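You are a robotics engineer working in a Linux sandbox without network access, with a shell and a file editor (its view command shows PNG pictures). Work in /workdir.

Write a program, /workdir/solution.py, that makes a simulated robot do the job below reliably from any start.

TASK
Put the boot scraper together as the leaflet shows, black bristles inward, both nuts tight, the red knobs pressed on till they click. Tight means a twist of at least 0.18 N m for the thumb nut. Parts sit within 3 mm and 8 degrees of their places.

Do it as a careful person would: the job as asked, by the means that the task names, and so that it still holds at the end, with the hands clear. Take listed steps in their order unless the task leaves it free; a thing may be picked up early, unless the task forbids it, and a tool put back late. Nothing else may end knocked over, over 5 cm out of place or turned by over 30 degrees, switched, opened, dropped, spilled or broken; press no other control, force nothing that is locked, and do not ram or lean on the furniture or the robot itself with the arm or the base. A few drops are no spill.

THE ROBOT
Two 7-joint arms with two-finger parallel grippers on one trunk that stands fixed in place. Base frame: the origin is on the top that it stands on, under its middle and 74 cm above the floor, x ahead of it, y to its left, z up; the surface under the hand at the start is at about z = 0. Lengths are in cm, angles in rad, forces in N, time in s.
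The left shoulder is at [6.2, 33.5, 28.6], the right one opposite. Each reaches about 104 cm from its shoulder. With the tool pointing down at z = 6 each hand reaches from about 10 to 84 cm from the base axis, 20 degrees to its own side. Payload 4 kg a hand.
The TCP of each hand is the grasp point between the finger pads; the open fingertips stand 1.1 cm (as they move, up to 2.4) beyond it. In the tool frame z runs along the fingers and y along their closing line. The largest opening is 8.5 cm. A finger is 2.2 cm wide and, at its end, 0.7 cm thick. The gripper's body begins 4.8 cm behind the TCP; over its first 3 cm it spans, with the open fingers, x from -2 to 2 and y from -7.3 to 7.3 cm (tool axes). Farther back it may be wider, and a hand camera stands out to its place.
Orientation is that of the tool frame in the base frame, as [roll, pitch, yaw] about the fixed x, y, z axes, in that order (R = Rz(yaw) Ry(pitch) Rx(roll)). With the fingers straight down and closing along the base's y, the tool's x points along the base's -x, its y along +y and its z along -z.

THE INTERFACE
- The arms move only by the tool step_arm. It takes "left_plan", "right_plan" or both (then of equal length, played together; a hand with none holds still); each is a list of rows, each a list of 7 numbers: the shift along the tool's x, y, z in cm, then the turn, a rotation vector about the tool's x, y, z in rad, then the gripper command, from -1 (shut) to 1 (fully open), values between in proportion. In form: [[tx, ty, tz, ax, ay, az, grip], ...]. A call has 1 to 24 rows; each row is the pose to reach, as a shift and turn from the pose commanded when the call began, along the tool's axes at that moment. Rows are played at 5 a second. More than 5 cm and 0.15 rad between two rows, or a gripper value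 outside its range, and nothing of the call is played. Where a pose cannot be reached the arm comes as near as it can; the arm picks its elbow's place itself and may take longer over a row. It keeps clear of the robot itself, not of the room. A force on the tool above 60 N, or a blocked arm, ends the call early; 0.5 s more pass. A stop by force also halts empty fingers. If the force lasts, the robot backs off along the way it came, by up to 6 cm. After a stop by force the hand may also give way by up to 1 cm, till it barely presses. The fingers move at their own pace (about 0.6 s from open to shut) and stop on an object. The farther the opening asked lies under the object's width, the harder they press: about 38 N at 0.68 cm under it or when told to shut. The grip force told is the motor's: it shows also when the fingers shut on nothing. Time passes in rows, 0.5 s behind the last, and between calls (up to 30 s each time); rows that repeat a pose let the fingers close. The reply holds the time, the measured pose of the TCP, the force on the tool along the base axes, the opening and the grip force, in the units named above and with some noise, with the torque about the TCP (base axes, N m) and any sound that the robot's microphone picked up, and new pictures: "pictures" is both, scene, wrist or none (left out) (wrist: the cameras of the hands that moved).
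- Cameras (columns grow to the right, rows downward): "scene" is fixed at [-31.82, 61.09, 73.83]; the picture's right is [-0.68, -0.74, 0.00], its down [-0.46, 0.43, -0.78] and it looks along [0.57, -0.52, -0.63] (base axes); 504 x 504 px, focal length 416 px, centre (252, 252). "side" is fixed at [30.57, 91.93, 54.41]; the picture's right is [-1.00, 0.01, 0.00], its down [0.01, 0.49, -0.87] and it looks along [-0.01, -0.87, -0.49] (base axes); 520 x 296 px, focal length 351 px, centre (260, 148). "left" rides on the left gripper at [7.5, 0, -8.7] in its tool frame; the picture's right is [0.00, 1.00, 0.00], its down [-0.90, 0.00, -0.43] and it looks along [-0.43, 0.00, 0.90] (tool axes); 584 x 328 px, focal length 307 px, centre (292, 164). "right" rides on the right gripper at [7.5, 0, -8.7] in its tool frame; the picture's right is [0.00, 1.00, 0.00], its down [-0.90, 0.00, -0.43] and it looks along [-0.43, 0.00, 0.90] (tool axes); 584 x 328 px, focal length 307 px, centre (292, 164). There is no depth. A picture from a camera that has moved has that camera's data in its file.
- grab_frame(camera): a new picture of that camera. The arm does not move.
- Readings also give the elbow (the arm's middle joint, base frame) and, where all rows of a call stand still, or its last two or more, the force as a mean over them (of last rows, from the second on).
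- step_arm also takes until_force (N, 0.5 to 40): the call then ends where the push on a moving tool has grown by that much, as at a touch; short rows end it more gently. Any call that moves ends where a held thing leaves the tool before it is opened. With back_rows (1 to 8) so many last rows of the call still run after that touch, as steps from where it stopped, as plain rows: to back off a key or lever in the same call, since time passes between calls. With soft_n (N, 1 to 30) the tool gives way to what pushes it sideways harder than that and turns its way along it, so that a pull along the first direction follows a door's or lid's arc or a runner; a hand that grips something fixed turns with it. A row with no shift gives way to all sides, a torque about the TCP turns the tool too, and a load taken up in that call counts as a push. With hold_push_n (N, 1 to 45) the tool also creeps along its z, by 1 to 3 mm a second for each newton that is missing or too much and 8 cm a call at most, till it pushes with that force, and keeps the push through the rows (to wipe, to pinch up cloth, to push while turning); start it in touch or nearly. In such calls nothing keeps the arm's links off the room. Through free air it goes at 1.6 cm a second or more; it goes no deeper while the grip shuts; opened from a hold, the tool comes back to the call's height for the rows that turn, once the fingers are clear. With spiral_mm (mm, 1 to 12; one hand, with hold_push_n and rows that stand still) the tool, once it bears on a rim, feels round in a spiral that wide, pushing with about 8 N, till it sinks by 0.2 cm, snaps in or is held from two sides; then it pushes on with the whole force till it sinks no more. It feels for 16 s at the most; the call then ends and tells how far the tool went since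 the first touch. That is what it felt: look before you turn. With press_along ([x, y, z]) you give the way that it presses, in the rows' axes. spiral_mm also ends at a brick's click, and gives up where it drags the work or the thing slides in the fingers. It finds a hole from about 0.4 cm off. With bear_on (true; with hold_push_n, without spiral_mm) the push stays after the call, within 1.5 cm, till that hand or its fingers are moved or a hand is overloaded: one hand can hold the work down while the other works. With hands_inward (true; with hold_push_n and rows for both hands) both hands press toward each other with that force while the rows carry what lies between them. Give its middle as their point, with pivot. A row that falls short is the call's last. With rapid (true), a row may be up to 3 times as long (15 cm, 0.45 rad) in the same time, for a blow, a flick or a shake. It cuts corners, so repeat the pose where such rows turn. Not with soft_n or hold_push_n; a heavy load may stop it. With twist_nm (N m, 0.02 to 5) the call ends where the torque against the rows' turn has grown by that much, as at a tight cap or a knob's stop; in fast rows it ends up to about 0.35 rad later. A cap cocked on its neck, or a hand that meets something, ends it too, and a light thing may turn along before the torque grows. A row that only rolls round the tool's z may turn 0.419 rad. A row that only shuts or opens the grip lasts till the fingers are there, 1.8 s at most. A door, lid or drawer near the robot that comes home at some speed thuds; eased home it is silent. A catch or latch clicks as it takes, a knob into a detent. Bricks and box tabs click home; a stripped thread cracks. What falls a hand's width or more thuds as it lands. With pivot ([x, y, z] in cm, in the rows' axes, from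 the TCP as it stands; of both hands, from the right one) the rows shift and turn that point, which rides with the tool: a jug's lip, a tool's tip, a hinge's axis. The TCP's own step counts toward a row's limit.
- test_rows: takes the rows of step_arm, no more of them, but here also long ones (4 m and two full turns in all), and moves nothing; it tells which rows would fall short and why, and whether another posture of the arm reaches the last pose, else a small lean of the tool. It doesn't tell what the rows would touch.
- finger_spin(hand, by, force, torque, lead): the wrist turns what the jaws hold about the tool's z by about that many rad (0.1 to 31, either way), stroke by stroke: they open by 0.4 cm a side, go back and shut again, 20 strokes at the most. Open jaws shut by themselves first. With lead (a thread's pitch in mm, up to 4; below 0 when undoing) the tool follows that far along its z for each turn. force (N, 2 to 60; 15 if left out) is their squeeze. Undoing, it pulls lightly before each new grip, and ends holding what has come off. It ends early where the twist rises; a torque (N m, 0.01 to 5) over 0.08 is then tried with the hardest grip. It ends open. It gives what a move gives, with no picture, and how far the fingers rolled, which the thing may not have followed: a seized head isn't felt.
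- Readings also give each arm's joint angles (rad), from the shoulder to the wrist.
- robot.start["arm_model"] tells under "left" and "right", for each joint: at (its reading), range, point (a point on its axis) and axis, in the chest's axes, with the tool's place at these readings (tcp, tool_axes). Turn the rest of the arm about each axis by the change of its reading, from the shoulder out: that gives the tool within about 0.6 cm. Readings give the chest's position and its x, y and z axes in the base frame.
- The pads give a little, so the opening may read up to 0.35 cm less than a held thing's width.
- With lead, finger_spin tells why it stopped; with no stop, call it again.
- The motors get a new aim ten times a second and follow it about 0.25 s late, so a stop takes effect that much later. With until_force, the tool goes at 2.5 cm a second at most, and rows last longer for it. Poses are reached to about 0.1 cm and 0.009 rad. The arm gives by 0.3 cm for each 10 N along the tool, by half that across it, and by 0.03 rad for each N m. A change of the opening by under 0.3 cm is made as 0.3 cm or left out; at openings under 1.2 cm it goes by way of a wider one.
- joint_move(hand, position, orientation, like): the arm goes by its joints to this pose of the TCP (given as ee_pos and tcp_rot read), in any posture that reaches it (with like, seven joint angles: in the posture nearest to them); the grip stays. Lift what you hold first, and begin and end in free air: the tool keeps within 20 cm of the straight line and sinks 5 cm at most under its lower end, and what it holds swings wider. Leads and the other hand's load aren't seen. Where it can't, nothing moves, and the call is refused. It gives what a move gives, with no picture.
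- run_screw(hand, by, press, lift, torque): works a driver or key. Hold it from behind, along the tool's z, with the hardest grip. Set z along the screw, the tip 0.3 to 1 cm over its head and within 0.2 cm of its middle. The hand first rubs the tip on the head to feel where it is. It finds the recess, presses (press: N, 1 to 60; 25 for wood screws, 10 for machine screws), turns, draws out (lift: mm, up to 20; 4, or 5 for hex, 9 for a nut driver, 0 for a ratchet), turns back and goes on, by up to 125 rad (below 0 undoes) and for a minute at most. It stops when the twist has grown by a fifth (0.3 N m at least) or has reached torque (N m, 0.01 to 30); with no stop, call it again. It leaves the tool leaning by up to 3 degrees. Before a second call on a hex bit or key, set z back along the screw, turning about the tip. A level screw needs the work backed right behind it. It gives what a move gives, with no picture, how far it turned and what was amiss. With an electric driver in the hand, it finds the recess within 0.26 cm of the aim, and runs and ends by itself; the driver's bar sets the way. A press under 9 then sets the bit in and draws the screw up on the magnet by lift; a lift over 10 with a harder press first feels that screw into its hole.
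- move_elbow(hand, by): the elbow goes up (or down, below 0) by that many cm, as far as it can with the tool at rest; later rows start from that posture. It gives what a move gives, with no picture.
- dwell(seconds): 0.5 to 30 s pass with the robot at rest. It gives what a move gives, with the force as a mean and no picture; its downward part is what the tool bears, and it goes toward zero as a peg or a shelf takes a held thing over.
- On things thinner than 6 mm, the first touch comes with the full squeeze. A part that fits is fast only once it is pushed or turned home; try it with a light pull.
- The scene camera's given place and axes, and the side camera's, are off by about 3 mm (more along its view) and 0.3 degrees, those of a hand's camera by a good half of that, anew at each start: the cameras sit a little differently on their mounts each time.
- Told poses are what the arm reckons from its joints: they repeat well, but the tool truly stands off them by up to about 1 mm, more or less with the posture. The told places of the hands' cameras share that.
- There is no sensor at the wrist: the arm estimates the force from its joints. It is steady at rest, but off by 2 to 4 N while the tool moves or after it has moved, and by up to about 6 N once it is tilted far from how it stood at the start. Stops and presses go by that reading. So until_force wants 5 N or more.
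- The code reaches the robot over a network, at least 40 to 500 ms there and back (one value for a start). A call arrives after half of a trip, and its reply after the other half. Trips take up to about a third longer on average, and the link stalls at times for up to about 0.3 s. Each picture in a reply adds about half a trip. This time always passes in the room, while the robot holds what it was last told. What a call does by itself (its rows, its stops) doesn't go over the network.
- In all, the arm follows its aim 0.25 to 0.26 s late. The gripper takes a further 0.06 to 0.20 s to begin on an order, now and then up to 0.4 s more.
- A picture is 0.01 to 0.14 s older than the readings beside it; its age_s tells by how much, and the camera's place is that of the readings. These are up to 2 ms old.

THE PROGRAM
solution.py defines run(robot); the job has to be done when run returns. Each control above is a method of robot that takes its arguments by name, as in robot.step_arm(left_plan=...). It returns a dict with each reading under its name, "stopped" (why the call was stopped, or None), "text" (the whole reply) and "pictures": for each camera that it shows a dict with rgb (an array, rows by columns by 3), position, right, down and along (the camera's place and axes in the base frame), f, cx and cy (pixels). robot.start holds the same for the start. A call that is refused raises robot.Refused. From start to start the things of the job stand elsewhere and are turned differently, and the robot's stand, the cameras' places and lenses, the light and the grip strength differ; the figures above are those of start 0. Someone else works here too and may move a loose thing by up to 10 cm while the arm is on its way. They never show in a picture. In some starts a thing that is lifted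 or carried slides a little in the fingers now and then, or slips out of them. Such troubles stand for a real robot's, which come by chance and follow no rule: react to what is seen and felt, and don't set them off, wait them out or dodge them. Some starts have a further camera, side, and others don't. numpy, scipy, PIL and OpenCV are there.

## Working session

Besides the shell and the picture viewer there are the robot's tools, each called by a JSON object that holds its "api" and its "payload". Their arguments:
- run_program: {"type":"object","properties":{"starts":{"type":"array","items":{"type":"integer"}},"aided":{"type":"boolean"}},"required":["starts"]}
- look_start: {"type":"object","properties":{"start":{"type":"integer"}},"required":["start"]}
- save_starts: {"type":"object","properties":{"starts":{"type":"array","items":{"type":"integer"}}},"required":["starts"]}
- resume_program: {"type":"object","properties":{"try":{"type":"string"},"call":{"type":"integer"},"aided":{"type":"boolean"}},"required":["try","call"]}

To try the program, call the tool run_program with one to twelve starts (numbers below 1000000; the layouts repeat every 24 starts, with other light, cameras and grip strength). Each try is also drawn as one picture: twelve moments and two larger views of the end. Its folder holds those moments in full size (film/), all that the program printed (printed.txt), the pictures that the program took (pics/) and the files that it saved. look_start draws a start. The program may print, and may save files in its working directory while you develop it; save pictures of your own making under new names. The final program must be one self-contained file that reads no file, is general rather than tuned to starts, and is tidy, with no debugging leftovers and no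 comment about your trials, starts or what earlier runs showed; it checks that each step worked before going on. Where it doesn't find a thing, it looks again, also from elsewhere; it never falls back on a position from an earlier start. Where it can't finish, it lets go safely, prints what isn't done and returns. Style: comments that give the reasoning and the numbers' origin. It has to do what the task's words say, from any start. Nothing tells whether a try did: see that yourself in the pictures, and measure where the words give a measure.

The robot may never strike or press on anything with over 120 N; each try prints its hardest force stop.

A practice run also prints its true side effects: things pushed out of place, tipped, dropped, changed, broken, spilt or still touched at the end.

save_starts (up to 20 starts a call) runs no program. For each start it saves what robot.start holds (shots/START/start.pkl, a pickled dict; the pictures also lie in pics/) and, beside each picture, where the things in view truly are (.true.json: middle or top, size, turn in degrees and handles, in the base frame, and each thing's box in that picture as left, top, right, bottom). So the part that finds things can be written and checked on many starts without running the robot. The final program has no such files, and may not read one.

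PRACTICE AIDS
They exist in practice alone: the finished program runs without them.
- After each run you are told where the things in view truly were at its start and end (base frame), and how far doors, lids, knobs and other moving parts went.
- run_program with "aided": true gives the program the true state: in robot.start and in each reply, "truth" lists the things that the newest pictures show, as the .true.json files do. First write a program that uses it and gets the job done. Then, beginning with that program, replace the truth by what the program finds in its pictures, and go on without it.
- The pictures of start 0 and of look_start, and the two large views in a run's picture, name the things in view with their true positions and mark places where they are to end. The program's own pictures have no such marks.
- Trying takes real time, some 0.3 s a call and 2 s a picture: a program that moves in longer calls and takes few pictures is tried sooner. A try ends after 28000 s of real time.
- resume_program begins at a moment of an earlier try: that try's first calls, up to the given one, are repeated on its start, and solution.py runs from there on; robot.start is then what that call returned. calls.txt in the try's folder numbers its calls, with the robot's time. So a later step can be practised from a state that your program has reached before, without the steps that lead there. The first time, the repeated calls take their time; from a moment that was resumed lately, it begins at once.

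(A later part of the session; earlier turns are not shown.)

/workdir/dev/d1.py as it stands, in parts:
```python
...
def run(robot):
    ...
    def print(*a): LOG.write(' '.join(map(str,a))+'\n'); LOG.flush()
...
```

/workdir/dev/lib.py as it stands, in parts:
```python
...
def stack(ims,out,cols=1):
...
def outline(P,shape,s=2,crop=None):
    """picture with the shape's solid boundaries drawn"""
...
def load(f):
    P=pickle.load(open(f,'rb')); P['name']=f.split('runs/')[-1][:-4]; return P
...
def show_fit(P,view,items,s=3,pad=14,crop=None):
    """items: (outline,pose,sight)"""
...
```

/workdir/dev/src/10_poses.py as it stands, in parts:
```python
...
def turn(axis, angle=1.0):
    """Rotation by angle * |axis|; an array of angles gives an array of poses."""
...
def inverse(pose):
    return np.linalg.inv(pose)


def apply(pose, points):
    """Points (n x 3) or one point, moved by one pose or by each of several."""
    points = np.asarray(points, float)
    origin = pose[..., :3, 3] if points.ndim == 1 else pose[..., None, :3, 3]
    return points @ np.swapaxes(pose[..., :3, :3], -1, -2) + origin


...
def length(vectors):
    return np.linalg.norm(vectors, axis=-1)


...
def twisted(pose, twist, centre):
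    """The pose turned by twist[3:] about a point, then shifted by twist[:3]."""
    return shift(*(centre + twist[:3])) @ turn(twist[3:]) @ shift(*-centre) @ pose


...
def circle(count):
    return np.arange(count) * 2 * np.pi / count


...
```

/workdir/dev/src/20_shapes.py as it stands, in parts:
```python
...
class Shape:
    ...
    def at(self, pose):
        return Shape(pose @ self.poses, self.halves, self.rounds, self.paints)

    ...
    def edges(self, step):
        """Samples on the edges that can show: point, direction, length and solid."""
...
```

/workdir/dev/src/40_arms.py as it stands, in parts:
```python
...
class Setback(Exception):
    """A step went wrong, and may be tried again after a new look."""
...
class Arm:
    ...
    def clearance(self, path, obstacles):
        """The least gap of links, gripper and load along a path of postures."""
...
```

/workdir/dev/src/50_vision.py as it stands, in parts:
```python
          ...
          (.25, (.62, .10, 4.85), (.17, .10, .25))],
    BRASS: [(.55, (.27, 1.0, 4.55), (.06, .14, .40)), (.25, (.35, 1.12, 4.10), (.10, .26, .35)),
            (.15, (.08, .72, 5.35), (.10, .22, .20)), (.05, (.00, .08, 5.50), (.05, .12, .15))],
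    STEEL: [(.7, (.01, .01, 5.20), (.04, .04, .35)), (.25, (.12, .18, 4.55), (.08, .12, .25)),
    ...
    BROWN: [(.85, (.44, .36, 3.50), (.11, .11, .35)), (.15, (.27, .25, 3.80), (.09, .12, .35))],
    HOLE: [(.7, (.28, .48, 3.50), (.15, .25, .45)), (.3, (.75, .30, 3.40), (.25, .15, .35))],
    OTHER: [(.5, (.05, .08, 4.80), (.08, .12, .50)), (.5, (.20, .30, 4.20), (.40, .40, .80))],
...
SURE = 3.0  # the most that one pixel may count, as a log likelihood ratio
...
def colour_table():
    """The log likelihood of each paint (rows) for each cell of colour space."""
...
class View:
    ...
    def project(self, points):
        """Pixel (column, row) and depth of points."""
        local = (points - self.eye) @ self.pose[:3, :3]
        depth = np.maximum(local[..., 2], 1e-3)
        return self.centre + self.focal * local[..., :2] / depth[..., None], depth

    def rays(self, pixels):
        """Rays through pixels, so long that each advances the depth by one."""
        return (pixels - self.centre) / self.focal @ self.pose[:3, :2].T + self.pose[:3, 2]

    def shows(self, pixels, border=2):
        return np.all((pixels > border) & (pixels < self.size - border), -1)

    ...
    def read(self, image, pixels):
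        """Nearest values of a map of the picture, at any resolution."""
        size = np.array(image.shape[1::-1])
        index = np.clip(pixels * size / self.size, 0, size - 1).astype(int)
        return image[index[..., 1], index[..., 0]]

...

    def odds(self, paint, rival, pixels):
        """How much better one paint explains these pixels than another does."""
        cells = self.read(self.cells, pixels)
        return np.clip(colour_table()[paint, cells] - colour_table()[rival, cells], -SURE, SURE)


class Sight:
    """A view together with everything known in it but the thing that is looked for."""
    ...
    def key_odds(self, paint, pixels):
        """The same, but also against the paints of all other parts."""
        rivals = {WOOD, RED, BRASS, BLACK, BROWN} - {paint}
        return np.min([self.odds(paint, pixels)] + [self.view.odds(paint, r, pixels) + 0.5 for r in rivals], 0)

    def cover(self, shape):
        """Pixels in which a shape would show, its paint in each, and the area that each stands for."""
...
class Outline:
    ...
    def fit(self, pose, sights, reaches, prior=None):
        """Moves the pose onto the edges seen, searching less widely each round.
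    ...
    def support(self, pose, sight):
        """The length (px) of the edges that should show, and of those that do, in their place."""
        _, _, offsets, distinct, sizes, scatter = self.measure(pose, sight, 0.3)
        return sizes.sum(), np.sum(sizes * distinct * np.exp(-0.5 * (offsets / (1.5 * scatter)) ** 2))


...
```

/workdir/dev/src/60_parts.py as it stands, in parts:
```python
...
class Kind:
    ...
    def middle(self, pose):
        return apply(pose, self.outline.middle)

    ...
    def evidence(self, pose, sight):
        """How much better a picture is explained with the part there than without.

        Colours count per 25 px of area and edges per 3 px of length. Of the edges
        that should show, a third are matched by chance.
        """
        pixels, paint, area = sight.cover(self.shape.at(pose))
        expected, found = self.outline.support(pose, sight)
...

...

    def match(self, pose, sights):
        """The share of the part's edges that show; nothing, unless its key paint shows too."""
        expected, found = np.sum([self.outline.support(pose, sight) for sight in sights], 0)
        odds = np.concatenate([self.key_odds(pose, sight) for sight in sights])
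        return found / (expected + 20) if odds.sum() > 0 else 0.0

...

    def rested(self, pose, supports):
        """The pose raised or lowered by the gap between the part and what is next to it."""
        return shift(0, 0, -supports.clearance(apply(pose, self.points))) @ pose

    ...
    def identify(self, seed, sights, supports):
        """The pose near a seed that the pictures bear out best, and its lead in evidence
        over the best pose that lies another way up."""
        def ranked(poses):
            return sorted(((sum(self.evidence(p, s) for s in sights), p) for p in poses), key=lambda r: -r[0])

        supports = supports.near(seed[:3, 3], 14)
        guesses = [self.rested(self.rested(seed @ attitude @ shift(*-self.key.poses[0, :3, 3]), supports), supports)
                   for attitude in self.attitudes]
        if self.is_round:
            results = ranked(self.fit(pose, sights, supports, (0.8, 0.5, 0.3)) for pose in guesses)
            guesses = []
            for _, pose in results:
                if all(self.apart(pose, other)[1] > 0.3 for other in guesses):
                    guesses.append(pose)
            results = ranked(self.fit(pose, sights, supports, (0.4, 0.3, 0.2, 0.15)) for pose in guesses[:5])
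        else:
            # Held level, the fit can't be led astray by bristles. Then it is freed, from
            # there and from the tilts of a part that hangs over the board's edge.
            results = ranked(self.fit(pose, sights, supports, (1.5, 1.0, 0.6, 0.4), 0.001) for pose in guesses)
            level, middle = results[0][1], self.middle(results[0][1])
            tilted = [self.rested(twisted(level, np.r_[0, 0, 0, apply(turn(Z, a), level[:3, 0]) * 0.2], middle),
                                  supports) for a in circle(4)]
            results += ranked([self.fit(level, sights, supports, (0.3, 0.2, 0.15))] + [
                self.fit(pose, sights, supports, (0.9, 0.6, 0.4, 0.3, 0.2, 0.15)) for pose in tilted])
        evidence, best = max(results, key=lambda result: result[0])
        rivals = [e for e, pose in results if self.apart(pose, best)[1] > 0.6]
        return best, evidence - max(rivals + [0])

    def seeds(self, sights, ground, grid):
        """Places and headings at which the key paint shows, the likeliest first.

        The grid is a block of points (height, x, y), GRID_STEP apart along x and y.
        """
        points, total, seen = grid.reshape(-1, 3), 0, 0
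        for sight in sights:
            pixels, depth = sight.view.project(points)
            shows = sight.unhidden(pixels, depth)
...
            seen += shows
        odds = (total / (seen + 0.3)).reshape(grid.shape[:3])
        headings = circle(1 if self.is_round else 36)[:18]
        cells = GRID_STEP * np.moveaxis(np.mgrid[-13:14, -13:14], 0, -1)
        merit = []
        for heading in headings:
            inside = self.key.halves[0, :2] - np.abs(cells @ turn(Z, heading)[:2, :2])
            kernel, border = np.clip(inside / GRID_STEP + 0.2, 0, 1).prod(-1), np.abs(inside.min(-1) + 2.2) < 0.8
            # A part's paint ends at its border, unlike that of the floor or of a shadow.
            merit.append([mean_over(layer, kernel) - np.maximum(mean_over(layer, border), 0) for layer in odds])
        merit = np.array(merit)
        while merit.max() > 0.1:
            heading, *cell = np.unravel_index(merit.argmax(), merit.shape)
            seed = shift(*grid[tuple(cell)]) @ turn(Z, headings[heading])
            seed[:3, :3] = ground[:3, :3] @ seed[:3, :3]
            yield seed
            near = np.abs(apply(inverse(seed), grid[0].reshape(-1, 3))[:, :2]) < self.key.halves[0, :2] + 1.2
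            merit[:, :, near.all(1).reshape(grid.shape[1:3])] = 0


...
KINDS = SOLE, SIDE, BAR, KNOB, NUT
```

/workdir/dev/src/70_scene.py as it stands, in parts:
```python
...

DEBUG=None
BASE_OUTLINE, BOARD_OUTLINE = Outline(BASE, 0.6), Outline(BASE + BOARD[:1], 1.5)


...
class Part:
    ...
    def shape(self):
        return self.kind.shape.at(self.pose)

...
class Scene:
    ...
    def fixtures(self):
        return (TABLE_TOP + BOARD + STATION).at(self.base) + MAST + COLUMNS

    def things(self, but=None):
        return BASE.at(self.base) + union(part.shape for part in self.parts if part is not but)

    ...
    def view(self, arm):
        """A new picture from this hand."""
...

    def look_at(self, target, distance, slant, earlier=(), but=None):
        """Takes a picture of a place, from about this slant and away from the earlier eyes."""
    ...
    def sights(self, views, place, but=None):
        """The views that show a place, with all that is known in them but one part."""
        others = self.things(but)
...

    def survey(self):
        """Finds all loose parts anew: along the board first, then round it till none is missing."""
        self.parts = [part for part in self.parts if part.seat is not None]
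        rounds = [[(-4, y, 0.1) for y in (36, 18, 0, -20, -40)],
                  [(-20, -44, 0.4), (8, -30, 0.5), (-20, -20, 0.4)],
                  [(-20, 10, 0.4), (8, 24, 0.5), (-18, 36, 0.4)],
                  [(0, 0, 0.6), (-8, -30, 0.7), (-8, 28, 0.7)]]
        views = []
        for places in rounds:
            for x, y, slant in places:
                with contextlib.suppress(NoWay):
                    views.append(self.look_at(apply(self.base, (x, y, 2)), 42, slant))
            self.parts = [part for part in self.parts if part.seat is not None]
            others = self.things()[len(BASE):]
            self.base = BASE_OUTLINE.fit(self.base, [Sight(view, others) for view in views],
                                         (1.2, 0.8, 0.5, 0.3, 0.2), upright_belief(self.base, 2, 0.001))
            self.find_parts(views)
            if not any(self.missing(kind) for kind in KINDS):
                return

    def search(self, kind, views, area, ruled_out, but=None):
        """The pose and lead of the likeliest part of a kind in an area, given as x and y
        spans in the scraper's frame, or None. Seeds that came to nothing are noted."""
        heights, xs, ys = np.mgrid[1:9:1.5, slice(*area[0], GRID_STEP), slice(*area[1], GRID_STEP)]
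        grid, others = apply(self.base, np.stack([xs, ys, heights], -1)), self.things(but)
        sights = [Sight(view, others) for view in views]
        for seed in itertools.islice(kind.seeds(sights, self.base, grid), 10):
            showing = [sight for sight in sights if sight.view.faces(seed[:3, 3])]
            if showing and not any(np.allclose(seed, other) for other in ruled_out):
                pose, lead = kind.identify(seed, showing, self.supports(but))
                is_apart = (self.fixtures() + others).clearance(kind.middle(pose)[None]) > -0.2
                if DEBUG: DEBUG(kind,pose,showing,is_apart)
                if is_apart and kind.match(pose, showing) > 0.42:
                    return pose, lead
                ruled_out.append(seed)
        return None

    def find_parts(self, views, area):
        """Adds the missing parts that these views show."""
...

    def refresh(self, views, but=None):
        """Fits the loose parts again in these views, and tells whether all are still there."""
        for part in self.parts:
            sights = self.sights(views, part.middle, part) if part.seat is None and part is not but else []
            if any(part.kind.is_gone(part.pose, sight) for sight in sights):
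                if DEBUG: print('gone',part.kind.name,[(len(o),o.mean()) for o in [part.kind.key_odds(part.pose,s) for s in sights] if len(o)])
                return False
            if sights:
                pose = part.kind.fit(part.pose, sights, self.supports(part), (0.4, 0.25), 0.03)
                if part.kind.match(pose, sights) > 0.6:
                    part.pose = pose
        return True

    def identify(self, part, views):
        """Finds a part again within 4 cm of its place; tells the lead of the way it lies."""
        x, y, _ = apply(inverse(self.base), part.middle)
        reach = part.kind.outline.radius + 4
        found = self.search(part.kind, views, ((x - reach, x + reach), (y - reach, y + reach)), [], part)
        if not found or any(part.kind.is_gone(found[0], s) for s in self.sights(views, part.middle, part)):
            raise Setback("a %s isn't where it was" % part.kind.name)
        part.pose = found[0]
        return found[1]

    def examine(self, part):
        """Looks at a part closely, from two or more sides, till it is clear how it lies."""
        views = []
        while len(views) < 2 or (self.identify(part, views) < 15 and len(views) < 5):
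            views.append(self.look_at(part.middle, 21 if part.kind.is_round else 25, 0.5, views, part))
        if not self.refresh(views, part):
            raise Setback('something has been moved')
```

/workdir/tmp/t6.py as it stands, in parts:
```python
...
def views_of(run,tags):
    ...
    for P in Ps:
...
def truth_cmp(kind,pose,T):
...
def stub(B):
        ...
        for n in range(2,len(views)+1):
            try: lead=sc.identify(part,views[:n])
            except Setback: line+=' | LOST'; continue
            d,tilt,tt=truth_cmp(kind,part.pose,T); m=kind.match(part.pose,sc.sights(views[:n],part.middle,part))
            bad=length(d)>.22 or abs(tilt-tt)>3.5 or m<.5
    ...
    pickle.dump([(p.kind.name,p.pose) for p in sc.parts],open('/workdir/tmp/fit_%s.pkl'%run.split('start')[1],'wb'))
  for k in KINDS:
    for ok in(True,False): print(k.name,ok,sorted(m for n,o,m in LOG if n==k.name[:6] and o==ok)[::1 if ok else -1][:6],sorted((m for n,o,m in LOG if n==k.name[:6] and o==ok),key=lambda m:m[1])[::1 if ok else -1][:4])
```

```bash
cd /workdir && cat > tmp/t7.py <<'E'
import sys,time; sys.path.insert(0,'/workdir/tmp')
from t6 import *
ims=[]
def pair(P,v,c,paint,r=36,s=3):
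    c=v.project(np.array(c))[0].astype(int)
    if not v.shows(c): return
    box_=(c[0]-r,c[1]-r,c[0]+r,c[1]+r); px=np.moveaxis(np.mgrid[0:328,0:584][::-1],0,-1)+.5
    o=Sight(v).key_odds(paint,px); O=Image.fromarray(np.clip(128+o*42,0,255).astype(np.uint8)).convert('RGB')
    for I in(Image.fromarray(P['rgb']),O): ims.append(I.crop(box_).resize((216,216),Image.BICUBIC))
    cell=np.array(np.unravel_index(v.cells[c[1]-3,c[0]+3],COLOUR_CELLS))*COLOUR_STEP+COLOUR_LOW; print(P['name'],P['rgb'][c[1]-3,c[0]+3],cell)
Ps,V=views_of('/workdir/runs/012_start5',['nut'])
for P,v in zip(Ps,V): pair(P,v,P['target'],BRASS)
Ps,V=views_of('/workdir/runs/012_start18',['survey'])
for t in Ps[0]['all']:
    if 'nut' in t['name']:
        for P,v in zip(Ps,V): pair(P,v,t['centre'],BRASS,18)
for run in('011_start2','012_start1'):
  Ps,V=views_of('/workdir/runs/'+run,['side'])
  for P in Ps: ims.append(Image.fromarray(P['rgb']).resize((432,243)))
stack(ims,'/workdir/tmp/a.png',6)
E
python3 tmp/t7.py
```

```text
012_start5/09_nut [238 235 232] [-0.025  0.025  5.5  ]
012_start5/10_nut [120  86  26] [0.275 0.95  4.3  ]
012_start5/11_nut [226 189  81] [0.15  0.775 5.1  ]
012_start18/04_survey [131  98  31] [0.275 0.975 4.3  ]
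012_start18/05_survey [163 124  43] [0.275 0.95  4.6  ]
012_start18/02_survey [117  85  25] [0.275 0.875 4.4  ]
012_start18/03_survey [113  80  16] [0.3  1.15 4.2 ]
012_start18/04_survey [199 167 100] [0.2 0.6 4.7]
012_start18/05_survey [160 134  75] [0.2 0.6 4.6]
```

View /workdir/tmp/a.png

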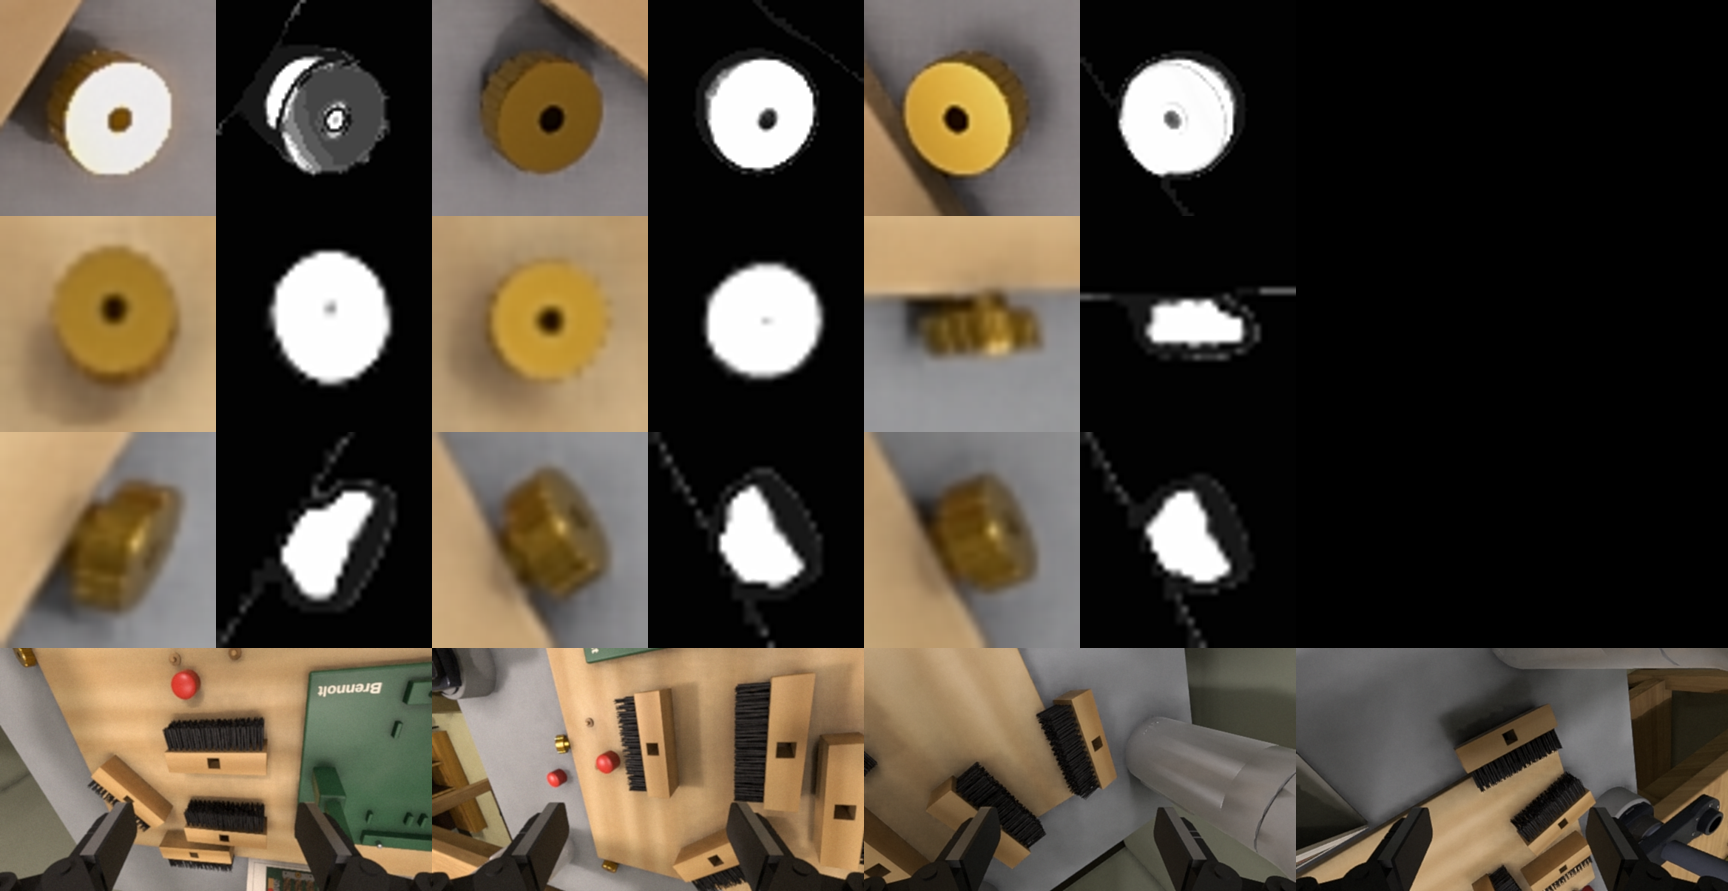

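```bash
cd /workdir && python3 - <<'E'
p='/workdir/dev/src/50_vision.py'; s=open(p).read()
s=s.replace('''    BRASS: [(.55, (.27, 1.0, 4.55), (.06, .14, .40)), (.25, (.35, 1.12, 4.10), (.10, .26, .35)),
            (.15, (.08, .72, 5.35), (.10, .22, .20)), (.05, (.00, .08, 5.50), (.05, .12, .15))],''','''    BRASS: [(.45, (.27, 1.0, 4.55), (.06, .14, .40)), (.2, (.35, 1.12, 4.10), (.10, .26, .35)),
            (.1, (.20, .66, 4.60), (.04, .10, .30)), (.15, (.08, .72, 5.35), (.10, .22, .20)),
            (.1, (.00, .06, 5.52), (.04, .10, .12))],''')
open(p,'w').write(s)
p='/workdir/dev/src/60_parts.py'; s=open(p).read()
a=s.index("    def match(self"); b=s.index("    def rested")
s=s[:a]+'''    def shows(self, pose, sights):
        """Whether the part is there, going by the share of its edges that show and by its
        key paint. Small parts, with their knurls and glare, show fewer edges."""
        expected, found = np.sum([self.outline.support(pose, sight) for sight in sights], 0)
        odds = np.concatenate([self.key_odds(pose, sight) for sight in sights])
        return len(odds) > 40 and found / (expected + 20) + odds.mean() / 10 > (0.5 if self.is_round else 0.7)

    def is_gone(self, pose, sight):
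        """Whether a picture that should show the key paint well shows next to none of it."""
        odds = self.key_odds(pose, sight)
        return len(odds) > 200 and np.percentile(odds, 85) < -1

'''+s[b:]
s=s.replace("total += shows * sight.key_odds(self.paint, pixels)","total += shows * np.maximum(sight.key_odds(self.paint, pixels), -1.5)")
s=s.replace("inside = self.key.halves[0, :2] - np.abs(","inside = self.key.halves[0, :2] - 0.3 - np.abs(").replace("inside.min(-1) + 2.2","inside.min(-1) + 2.5")
open(p,'w').write(s)
p='/workdir/dev/src/70_scene.py'; s=open(p).read()
s=s.replace("kind.match(pose, showing) > 0.42","kind.shows(pose, showing)").replace("if part.kind.match(pose, sights) > 0.6:","if part.kind.shows(pose, sights):")
open(p,'w').write(s)
p='/workdir/tmp/t6.py'; s=open(p).read()
s=s.replace("m=kind.match(part.pose,sc.sights(views[:n],part.middle,part))","m=1").replace(" or m<.5"," or lead<15")
s=s[:s.index("  for k in KINDS:\n    for ok")]
open(p,'w').write(s)
E
python3 tmp/t6.py 0 > tmp/o1 2>&1 & python3 tmp/t6.py 1 > tmp/o2 2>&1; wait; cat tmp/o1 tmp/o2
```

```text
/011_start0 5 missing [0, 0, 0, 0, 0] time 9
     red kno | [ 0.02  0.01 -0.06] 4/0 lead 46 r 1.00 
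/011_start2 5 missing [0, 0, 0, 0, 0] time 9
   * side br 3 [ 0.17 -0.05  0.3 ] 6/0
   * thumb n 1 [ 0.53 -0.24  0.93] 67/25
     sole br | [ 0.09 -0.01 -0.23] 0/0 lead 906 r 1.00 
/012_start1 5 missing [0, 0, 0, 0, 0] time 8
   * sole br 2 [-0.08  1.45  0.06] 1/0
012_start18 5 missing [0, 0, 0, 0, 0] time 8
     clamp b | [-0.16 -0.04 -0.15] 0/0 lead 141 r 1.00 
012_start23 5 missing [0, 0, 0, 0, 0] time 9
/012_start6 5 missing [0, 0, 0, 0, 0] time 9
   * side br 4 [ 5.75 29.6   0.13] 19/13
011_start14 4 missing [0, 2, 0, 0, 0] time 8
   * sole br 3 [-0.51  0.33 -0.07] 0/0
   * red kno 4 [ 0.04 -0.07  0.01] 4/180
   * red kno 2 [0.47 1.03 0.48] 66/0
   * thumb n 4 [0.17 0.33 0.47] 144/0
     red kno | [ 0.05 -0.05 -0.16] 179/180 lead 14 r 1.00 
011_start22 4 missing [0, 0, 0, 0, 1] time 9
   * side br 2 [26.78 21.71  0.2 ] 90/0
   * red kno 1 [0.74 0.38 1.07] 94/87
   * red kno 1 [0.3  0.38 0.47] 34/0
   * thumb n 2 [0.36 0.24 0.72] 115/0
012_start14 5 missing [0, 1, 0, 0, 0] time 11
   * sole br 4 [-0.5   0.13 -0.  ] 1/0
   * sole br 4 [-0.46  0.34  0.39] 4/0
   * red kno 5 [ 0.07 -0.03  0.07] 6/180
   * thumb n 4 [0.18 0.22 0.25] 29/0
     red kno | [-0.07 -0.04 -0.07] 177/180 lead 15 r 1.00 
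012_start22 5 missing [0, 0, 0, 0, 0] time 7
/012_start5 5 missing [0, 0, 0, 0, 0] time 9
     sole br | [-0.09  0.12 -0.22] 1/0 lead 940 r 1.00 
/012_start7 5 missing [0, 0, 0, 0, 0] time 8
     sole br | LOST 
```

```bash
cd /workdir && python3 - <<'E'
p='/workdir/dev/src/50_vision.py'; s=open(p).read()
s=s.replace('''    def odds(self, paint, rival, pixels):
        """How much better one paint explains these pixels than another does."""
        cells = self.read(self.cells, pixels)
        return np.clip(colour_table()[paint, cells] - colour_table()[rival, cells], -SURE, SURE)''','''    def odds(self, paint, rival, pixels, most=SURE):
        """How much better one paint explains these pixels than another does."""
        cells = self.read(self.cells, pixels)
        return np.clip(colour_table()[paint, cells] - colour_table()[rival, cells], -most, most)''')
open(p,'w').write(s)
p='/workdir/dev/src/60_parts.py'; s=open(p).read()
s=s.replace('''        Colours count per 25 px of area and edges per 3 px of length. Of the edges
        that should show, a third are matched by chance.''','''        Colours count per 25 px of area and edges per 3 px of length. Of the edges
        that should show, a third are matched by chance. Holes count once more, against
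        the paint round them: they are small, but they tell which way up a part is.''')
s=s.replace('''        return sight.odds(paint, pixels).sum() * area / 25 + (found - expected / 3) / 3''','''        holes = sight.view.odds(HOLE, self.shape.paints[0], pixels[paint == HOLE])
        return (sight.odds(paint, pixels).sum() + 3 * holes.sum()) * area / 25 + (found - expected / 3) / 3''')
a=s.index("            level, middle = results[0][1]"); b=s.index("        evidence, best = max(")
s=s[:a]+'''            results += ranked([self.fit(results[0][1], sights, supports, (0.3, 0.2, 0.15))])
            for tilt in (0.2, 0.12):
                best = max(results, key=lambda result: result[0])[1]
                tilted = [twisted(best, np.r_[0, 0, 0, apply(turn(Z, a), best[:3, 0]) * tilt], self.middle(best))
                          for a in circle(4)]
                results += ranked(self.fit(self.rested(pose, supports), sights, supports,
                                           (4 * tilt, 0.4, 0.3, 0.2, 0.15)) for pose in tilted)
'''+s[b:]
open(p,'w').write(s)
p='/workdir/dev/src/70_scene.py'; s=open(p).read()
s=s.replace("clearance(kind.middle(pose)[None]) > -0.2","clearance(apply(pose, kind.points)) > -0.9")
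open(p,'w').write(s)
p='/workdir/dev/src/50_vision.py'; s=open(p).read()
s=s.replace("pixels, most=SURE):","pixels):").replace("-most, most)","-SURE, SURE)")
open(p,'w').write(s)
E
python3 tmp/t6.py 0 > tmp/o1 2>&1 & python3 tmp/t6.py 1 > tmp/o2 2>&1; wait; cat tmp/o1 tmp/o2
```

```text
/011_start0 5 missing [0, 0, 0, 0, 0] time 9
     red kno | [ 0.02  0.01 -0.06] 4/0 lead 60 r 1.00 
/011_start2 5 missing [0, 0, 0, 0, 0] time 9
   * thumb n 1 [0.8  0.07 0.87] 62/25
     sole br | [ 0.09 -0.01 -0.23] 0/0 lead 906 r 1.00 
/012_start1 5 missing [0, 0, 0, 0, 0] time 8
   * sole br 2 [-0.13  1.31  0.18] 2/0
012_start18 5 missing [0, 0, 0, 0, 0] time 9
     clamp b | [-0.16 -0.04 -0.15] 0/0 lead 151 r 1.00 
012_start23 5 missing [0, 0, 0, 0, 0] time 9
   * sole br 3 [-0.6  -0.13  0.2 ] 3/0
/012_start6 5 missing [0, 1, 0, 0, 0] time 10
011_start14 4 missing [0, 2, 0, 0, 0] time 9
   * sole br 3 [-0.51  0.33 -0.07] 0/0
   * red kno 4 [ 0.04 -0.07  0.01] 4/180
   * red kno 2 [0.47 1.03 0.48] 66/0
   * thumb n 4 [0.17 0.33 0.47] 144/0
     red kno | [ 0.05 -0.05 -0.16] 179/180 lead 8 r 1.00 | [ 0.06 -0.08 -0.17] 179/180 lead 10 r 1.00 
011_start22 4 missing [0, 1, 0, 0, 1] time 9
   * red kno 1 [0.74 0.38 1.07] 94/87
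   * red kno 1 [0.3  0.38 0.47] 34/0
   * thumb n 2 [0.36 0.24 0.72] 115/0
012_start14 5 missing [0, 1, 0, 0, 0] time 12
   * sole br 4 [-0.5   0.13 -0.  ] 1/0
   * sole br 4 [-0.46  0.34  0.39] 4/0
   * red kno 5 [ 0.07 -0.03  0.07] 6/180
   * thumb n 4 [0.18 0.22 0.25] 29/0
     red kno | [-0.07 -0.04 -0.07] 177/180 lead 10 r 1.00 
012_start22 5 missing [0, 0, 0, 0, 0] time 8
/012_start5 5 missing [0, 0, 0, 0, 0] time 10
     sole br | [-0.08  0.12 -0.24] 2/0 lead 940 r 1.00 
/012_start7 5 missing [0, 0, 0, 0, 0] time 9
     sole br | LOST 
```

```bash
cd /workdir && cat > tmp/t7.py <<'E'
import sys,time; sys.path.insert(0,'/workdir/tmp')
from t6 import *
import lib
def col(v,px): return np.array(np.unravel_index(v.read(v.cells,px),COLOUR_CELLS)).T*COLOUR_STEP+COLOUR_LOW
for run,tag,kind in(('012_start14','knob',KNOB),('011_start14','knob',KNOB),('012_start5','knob',KNOB),('012_start22','knob',KNOB),('012_start7','nut',NUT),('012_start5','nut',NUT),('012_start5','side',SIDE),('012_start5','clamp',BAR)):
    Ps,V=views_of('/workdir/runs/'+run,[tag]); F=pickle.load(open('/workdir/tmp/fit_%s.pkl'%run.split('start')[1],'rb'))
    pose=min([p for n,p in F if n==kind.name],key=lambda p:length(kind.middle(p)-Ps[0]['target']))
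    for v in V[:3]:
        px,paint,a=Sight(v).cover(kind.shape.at(pose)); h=px[paint==HOLE]
        if len(h)>10: print(run,tag,len(h),np.percentile(col(v,h),[25,50,75],axis=0).round(2).tolist(),v.odds(HOLE,kind.shape.paints[0],h).mean().round(1))
Ps,V=views_of('/workdir/runs/012_start7',['sole']); sc=stub(Ps[0]['B']); ims=[]
def dbg(kind,pose,S,ap):
    e,f=np.sum([kind.outline.support(pose,s) for s in S],0); print(f/e,ap,truth_cmp(kind,pose,Ps[0]['all']),(sc.fixtures()+sc.things()).clearance(apply(pose,kind.points)))
    ims.extend(show_fit(P,v,[(SOLE.outline,pose,s)],2) for P,v,s in zip(Ps,V,S))
lib.DEBUG=dbg; x,y,_=apply(inverse(sc.base),Ps[0]['target']); sc.search(SOLE,V,((x-12,x+12),(y-12,y+12)),[])
stack(ims,'/workdir/tmp/a.png',4)
E
python3 tmp/t7.py
```

```text
012_start14 knob 108 [[1.38, 0.03, 2.9], [1.38, 0.09, 3.1], [1.38, 0.18, 3.5]] -0.1
012_start14 knob 112 [[1.17, 0.12, 3.1], [1.38, 0.18, 3.3], [1.38, 0.22, 3.7]] -0.2
012_start14 knob 108 [[1.34, 0.15, 3.3], [1.38, 0.2, 3.5], [1.38, 0.25, 3.7]] 0.0
011_start14 knob 112 [[1.07, -0.03, 2.8], [1.38, 0.08, 3.2], [1.38, 0.12, 4.03]] -0.9
011_start14 knob 108 [[1.28, 0.15, 3.3], [1.38, 0.2, 3.5], [1.38, 0.25, 3.9]] -0.2
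011_start14 knob 114 [[1.16, 0.15, 3.2], [1.38, 0.18, 3.5], [1.38, 0.22, 4.2]] -0.7
012_start5 knob 53 [[0.95, 0.08, 2.9], [1.15, 0.1, 3.1], [1.25, 0.12, 3.4]] 0.8
012_start5 knob 11 [[0.74, 0.08, 4.45], [0.78, 0.08, 4.5], [0.82, 0.1, 4.5]] -3.0
012_start5 knob 17 [[0.7, 0.1, 4.4], [0.73, 0.1, 4.4], [0.78, 0.1, 4.5]] -3.0
012_start22 knob 20 [[0.64, 0.18, 3.4], [0.69, 0.2, 3.4], [0.75, 0.2, 3.5]] 2.2
012_start22 knob 42 [[0.98, 0.12, 3.6], [1.04, 0.15, 3.75], [1.14, 0.18, 3.9]] -1.2
012_start7 nut 55 [[0.3, 0.64, 2.9], [0.38, 0.75, 3.1], [0.43, 0.8, 4.05]] 0.8
012_start7 nut 59 [[0.3, 0.68, 2.8], [0.35, 0.78, 2.9], [0.4, 0.81, 3.85]] 0.9
012_start7 nut 43 [[0.32, 0.3, 2.7], [0.43, 0.58, 3.0], [0.45, 0.78, 3.5]] 1.7
012_start5 nut 56 [[0.03, 0.08, 4.28], [0.14, 0.38, 4.8], [0.3, 0.98, 5.3]] -2.2
012_start5 nut 53 [[0.27, 0.55, 2.8], [0.32, 0.88, 3.5], [0.4, 0.9, 4.2]] -0.0
012_start5 nut 54 [[0.2, 0.8, 3.3], [0.23, 0.85, 4.6], [0.52, 0.92, 4.9]] -1.5
012_start5 side 45 [[0.3, 0.48, 3.7], [0.32, 0.5, 4.1], [0.35, 0.58, 4.1]] -1.4
012_start5 side 84 [[0.32, 0.52, 3.5], [0.32, 0.55, 3.6], [0.35, 0.6, 3.8]] 0.5
012_start5 clamp 79 [[0.05, 0.05, 4.5], [0.07, 0.08, 4.6], [0.12, 0.12, 4.85]] -3.0
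012_start5 clamp 32 [[0.05, 0.05, 4.05], [0.1, 0.09, 4.2], [0.12, 0.15, 4.5]] -1.7
0.751347834357787 True (array([-0.097, -0.005,  0.131]), np.float64(16.150393438995287), 17) 0.15889394281719896
```

View /workdir/tmp/a.png

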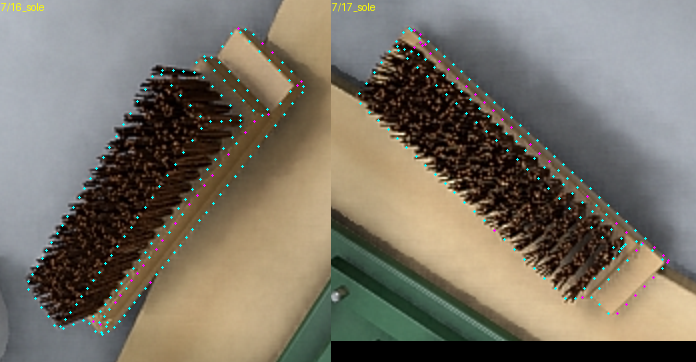

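```bash
cd /workdir && python3 - <<'E'
p='/workdir/dev/src/50_vision.py'; s=open(p).read()
s=s.replace("HOLE: [(.7, (.28, .48, 3.50), (.15, .25, .45)), (.3, (.75, .30, 3.40), (.25, .15, .35))],","HOLE: [(.6, (.30, .55, 3.40), (.12, .25, .50)), (.4, (1.25, .15, 3.25), (.22, .08, .33))],")
open(p,'w').write(s)
p='/workdir/dev/src/60_parts.py'; s=open(p).read()
s=s.replace("pixels[paint == HOLE])","pixels[paint == HOLE]).clip(-0.5)")
open(p,'w').write(s)
p='/workdir/dev/src/70_scene.py'; s=open(p).read()
a=s.index("    def identify(self, part")
s=s[:a]+'''    def examine(self, part):
        """Looks at a part closely, from two or more sides, till it is clear how it lies."""
        kind, views, found = part.kind, [], None
        x, y, _ = apply(inverse(self.base), part.middle)
        reach = kind.outline.radius + 4
        while len(views) < 5 and not (found and found[1] > 15):
            views.append(self.look_at(part.middle, 21 if kind.is_round else 25, 0.5, views, part))
            if len(views) > 1:
                found = self.search(kind, views, ((x - reach, x + reach), (y - reach, y + reach)), [], part)
                part.pose = found[0] if found else part.pose
                if any(kind.is_gone(part.pose, sight) for sight in self.sights(views, part.middle, part)):
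                    raise Setback("a %s isn't where it was" % kind.name)
        if not found or not self.refresh(views, part):
            raise Setback('something has been moved')
'''
s=s.replace('''            self.find_parts(views)
''','''            self.find_parts(views, NEAR_BOARD if places is rounds[0] else ALL_ROUND)
''').replace("DEBUG=None\n","DEBUG=None\nNEAR_BOARD, ALL_ROUND = ((-26, 23), (-51, 44)), ((-36, 30), (-60, 56))  # x and y spans to search\n")
open(p,'w').write(s)
p='/workdir/tmp/t6.py'; s=open(p).read()
s=s.replace('''            try: lead=sc.identify(part,views[:n])
            except Setback: line+=' | LOST'; continue
''','''            x,y,_=apply(inverse(B),part.middle); r=kind.outline.radius+4; f=sc.search(kind,views[:n],((x-r,x+r),(y-r,y+r)),[],part)
            if not f or any(kind.is_gone(f[0],s) for s in sc.sights(views[:n],part.middle,part)): line+=' | LOST %s'%(f is None); continue
            part.pose,lead=f
''')
open(p,'w').write(s)
E
python3 tmp/t6.py 0 > tmp/o1 2>&1 & python3 tmp/t6.py 1 > tmp/o2 2>&1; wait; cat tmp/o1 tmp/o2 | grep -v '^   \*'
```

```text
/011_start0 5 missing [0, 0, 0, 0, 0] time 9
     red kno | [ 0.02  0.01 -0.06] 4/0 lead 58 r 1.00 
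/011_start2 5 missing [0, 0, 0, 0, 0] time 10
     sole br | [ 0.09 -0.01 -0.23] 0/0 lead 906 r 1.00 
/012_start1 5 missing [0, 0, 0, 0, 0] time 8
012_start18 5 missing [0, 0, 0, 0, 0] time 9
     clamp b | [-0.16 -0.04 -0.15] 0/0 lead 143 r 1.00 
012_start23 5 missing [0, 0, 0, 0, 0] time 9
/012_start6 5 missing [0, 1, 0, 0, 0] time 11
011_start14 4 missing [0, 2, 0, 0, 0] time 9
011_start22 4 missing [0, 1, 0, 0, 1] time 9
012_start14 5 missing [0, 1, 0, 0, 0] time 12
012_start22 5 missing [0, 0, 0, 0, 0] time 8
/012_start5 5 missing [0, 0, 0, 0, 0] time 10
     sole br | [-0.08  0.12 -0.24] 2/0 lead 940 r 1.00 
/012_start7 5 missing [0, 0, 0, 0, 0] time 9
     sole br | LOST True 
```

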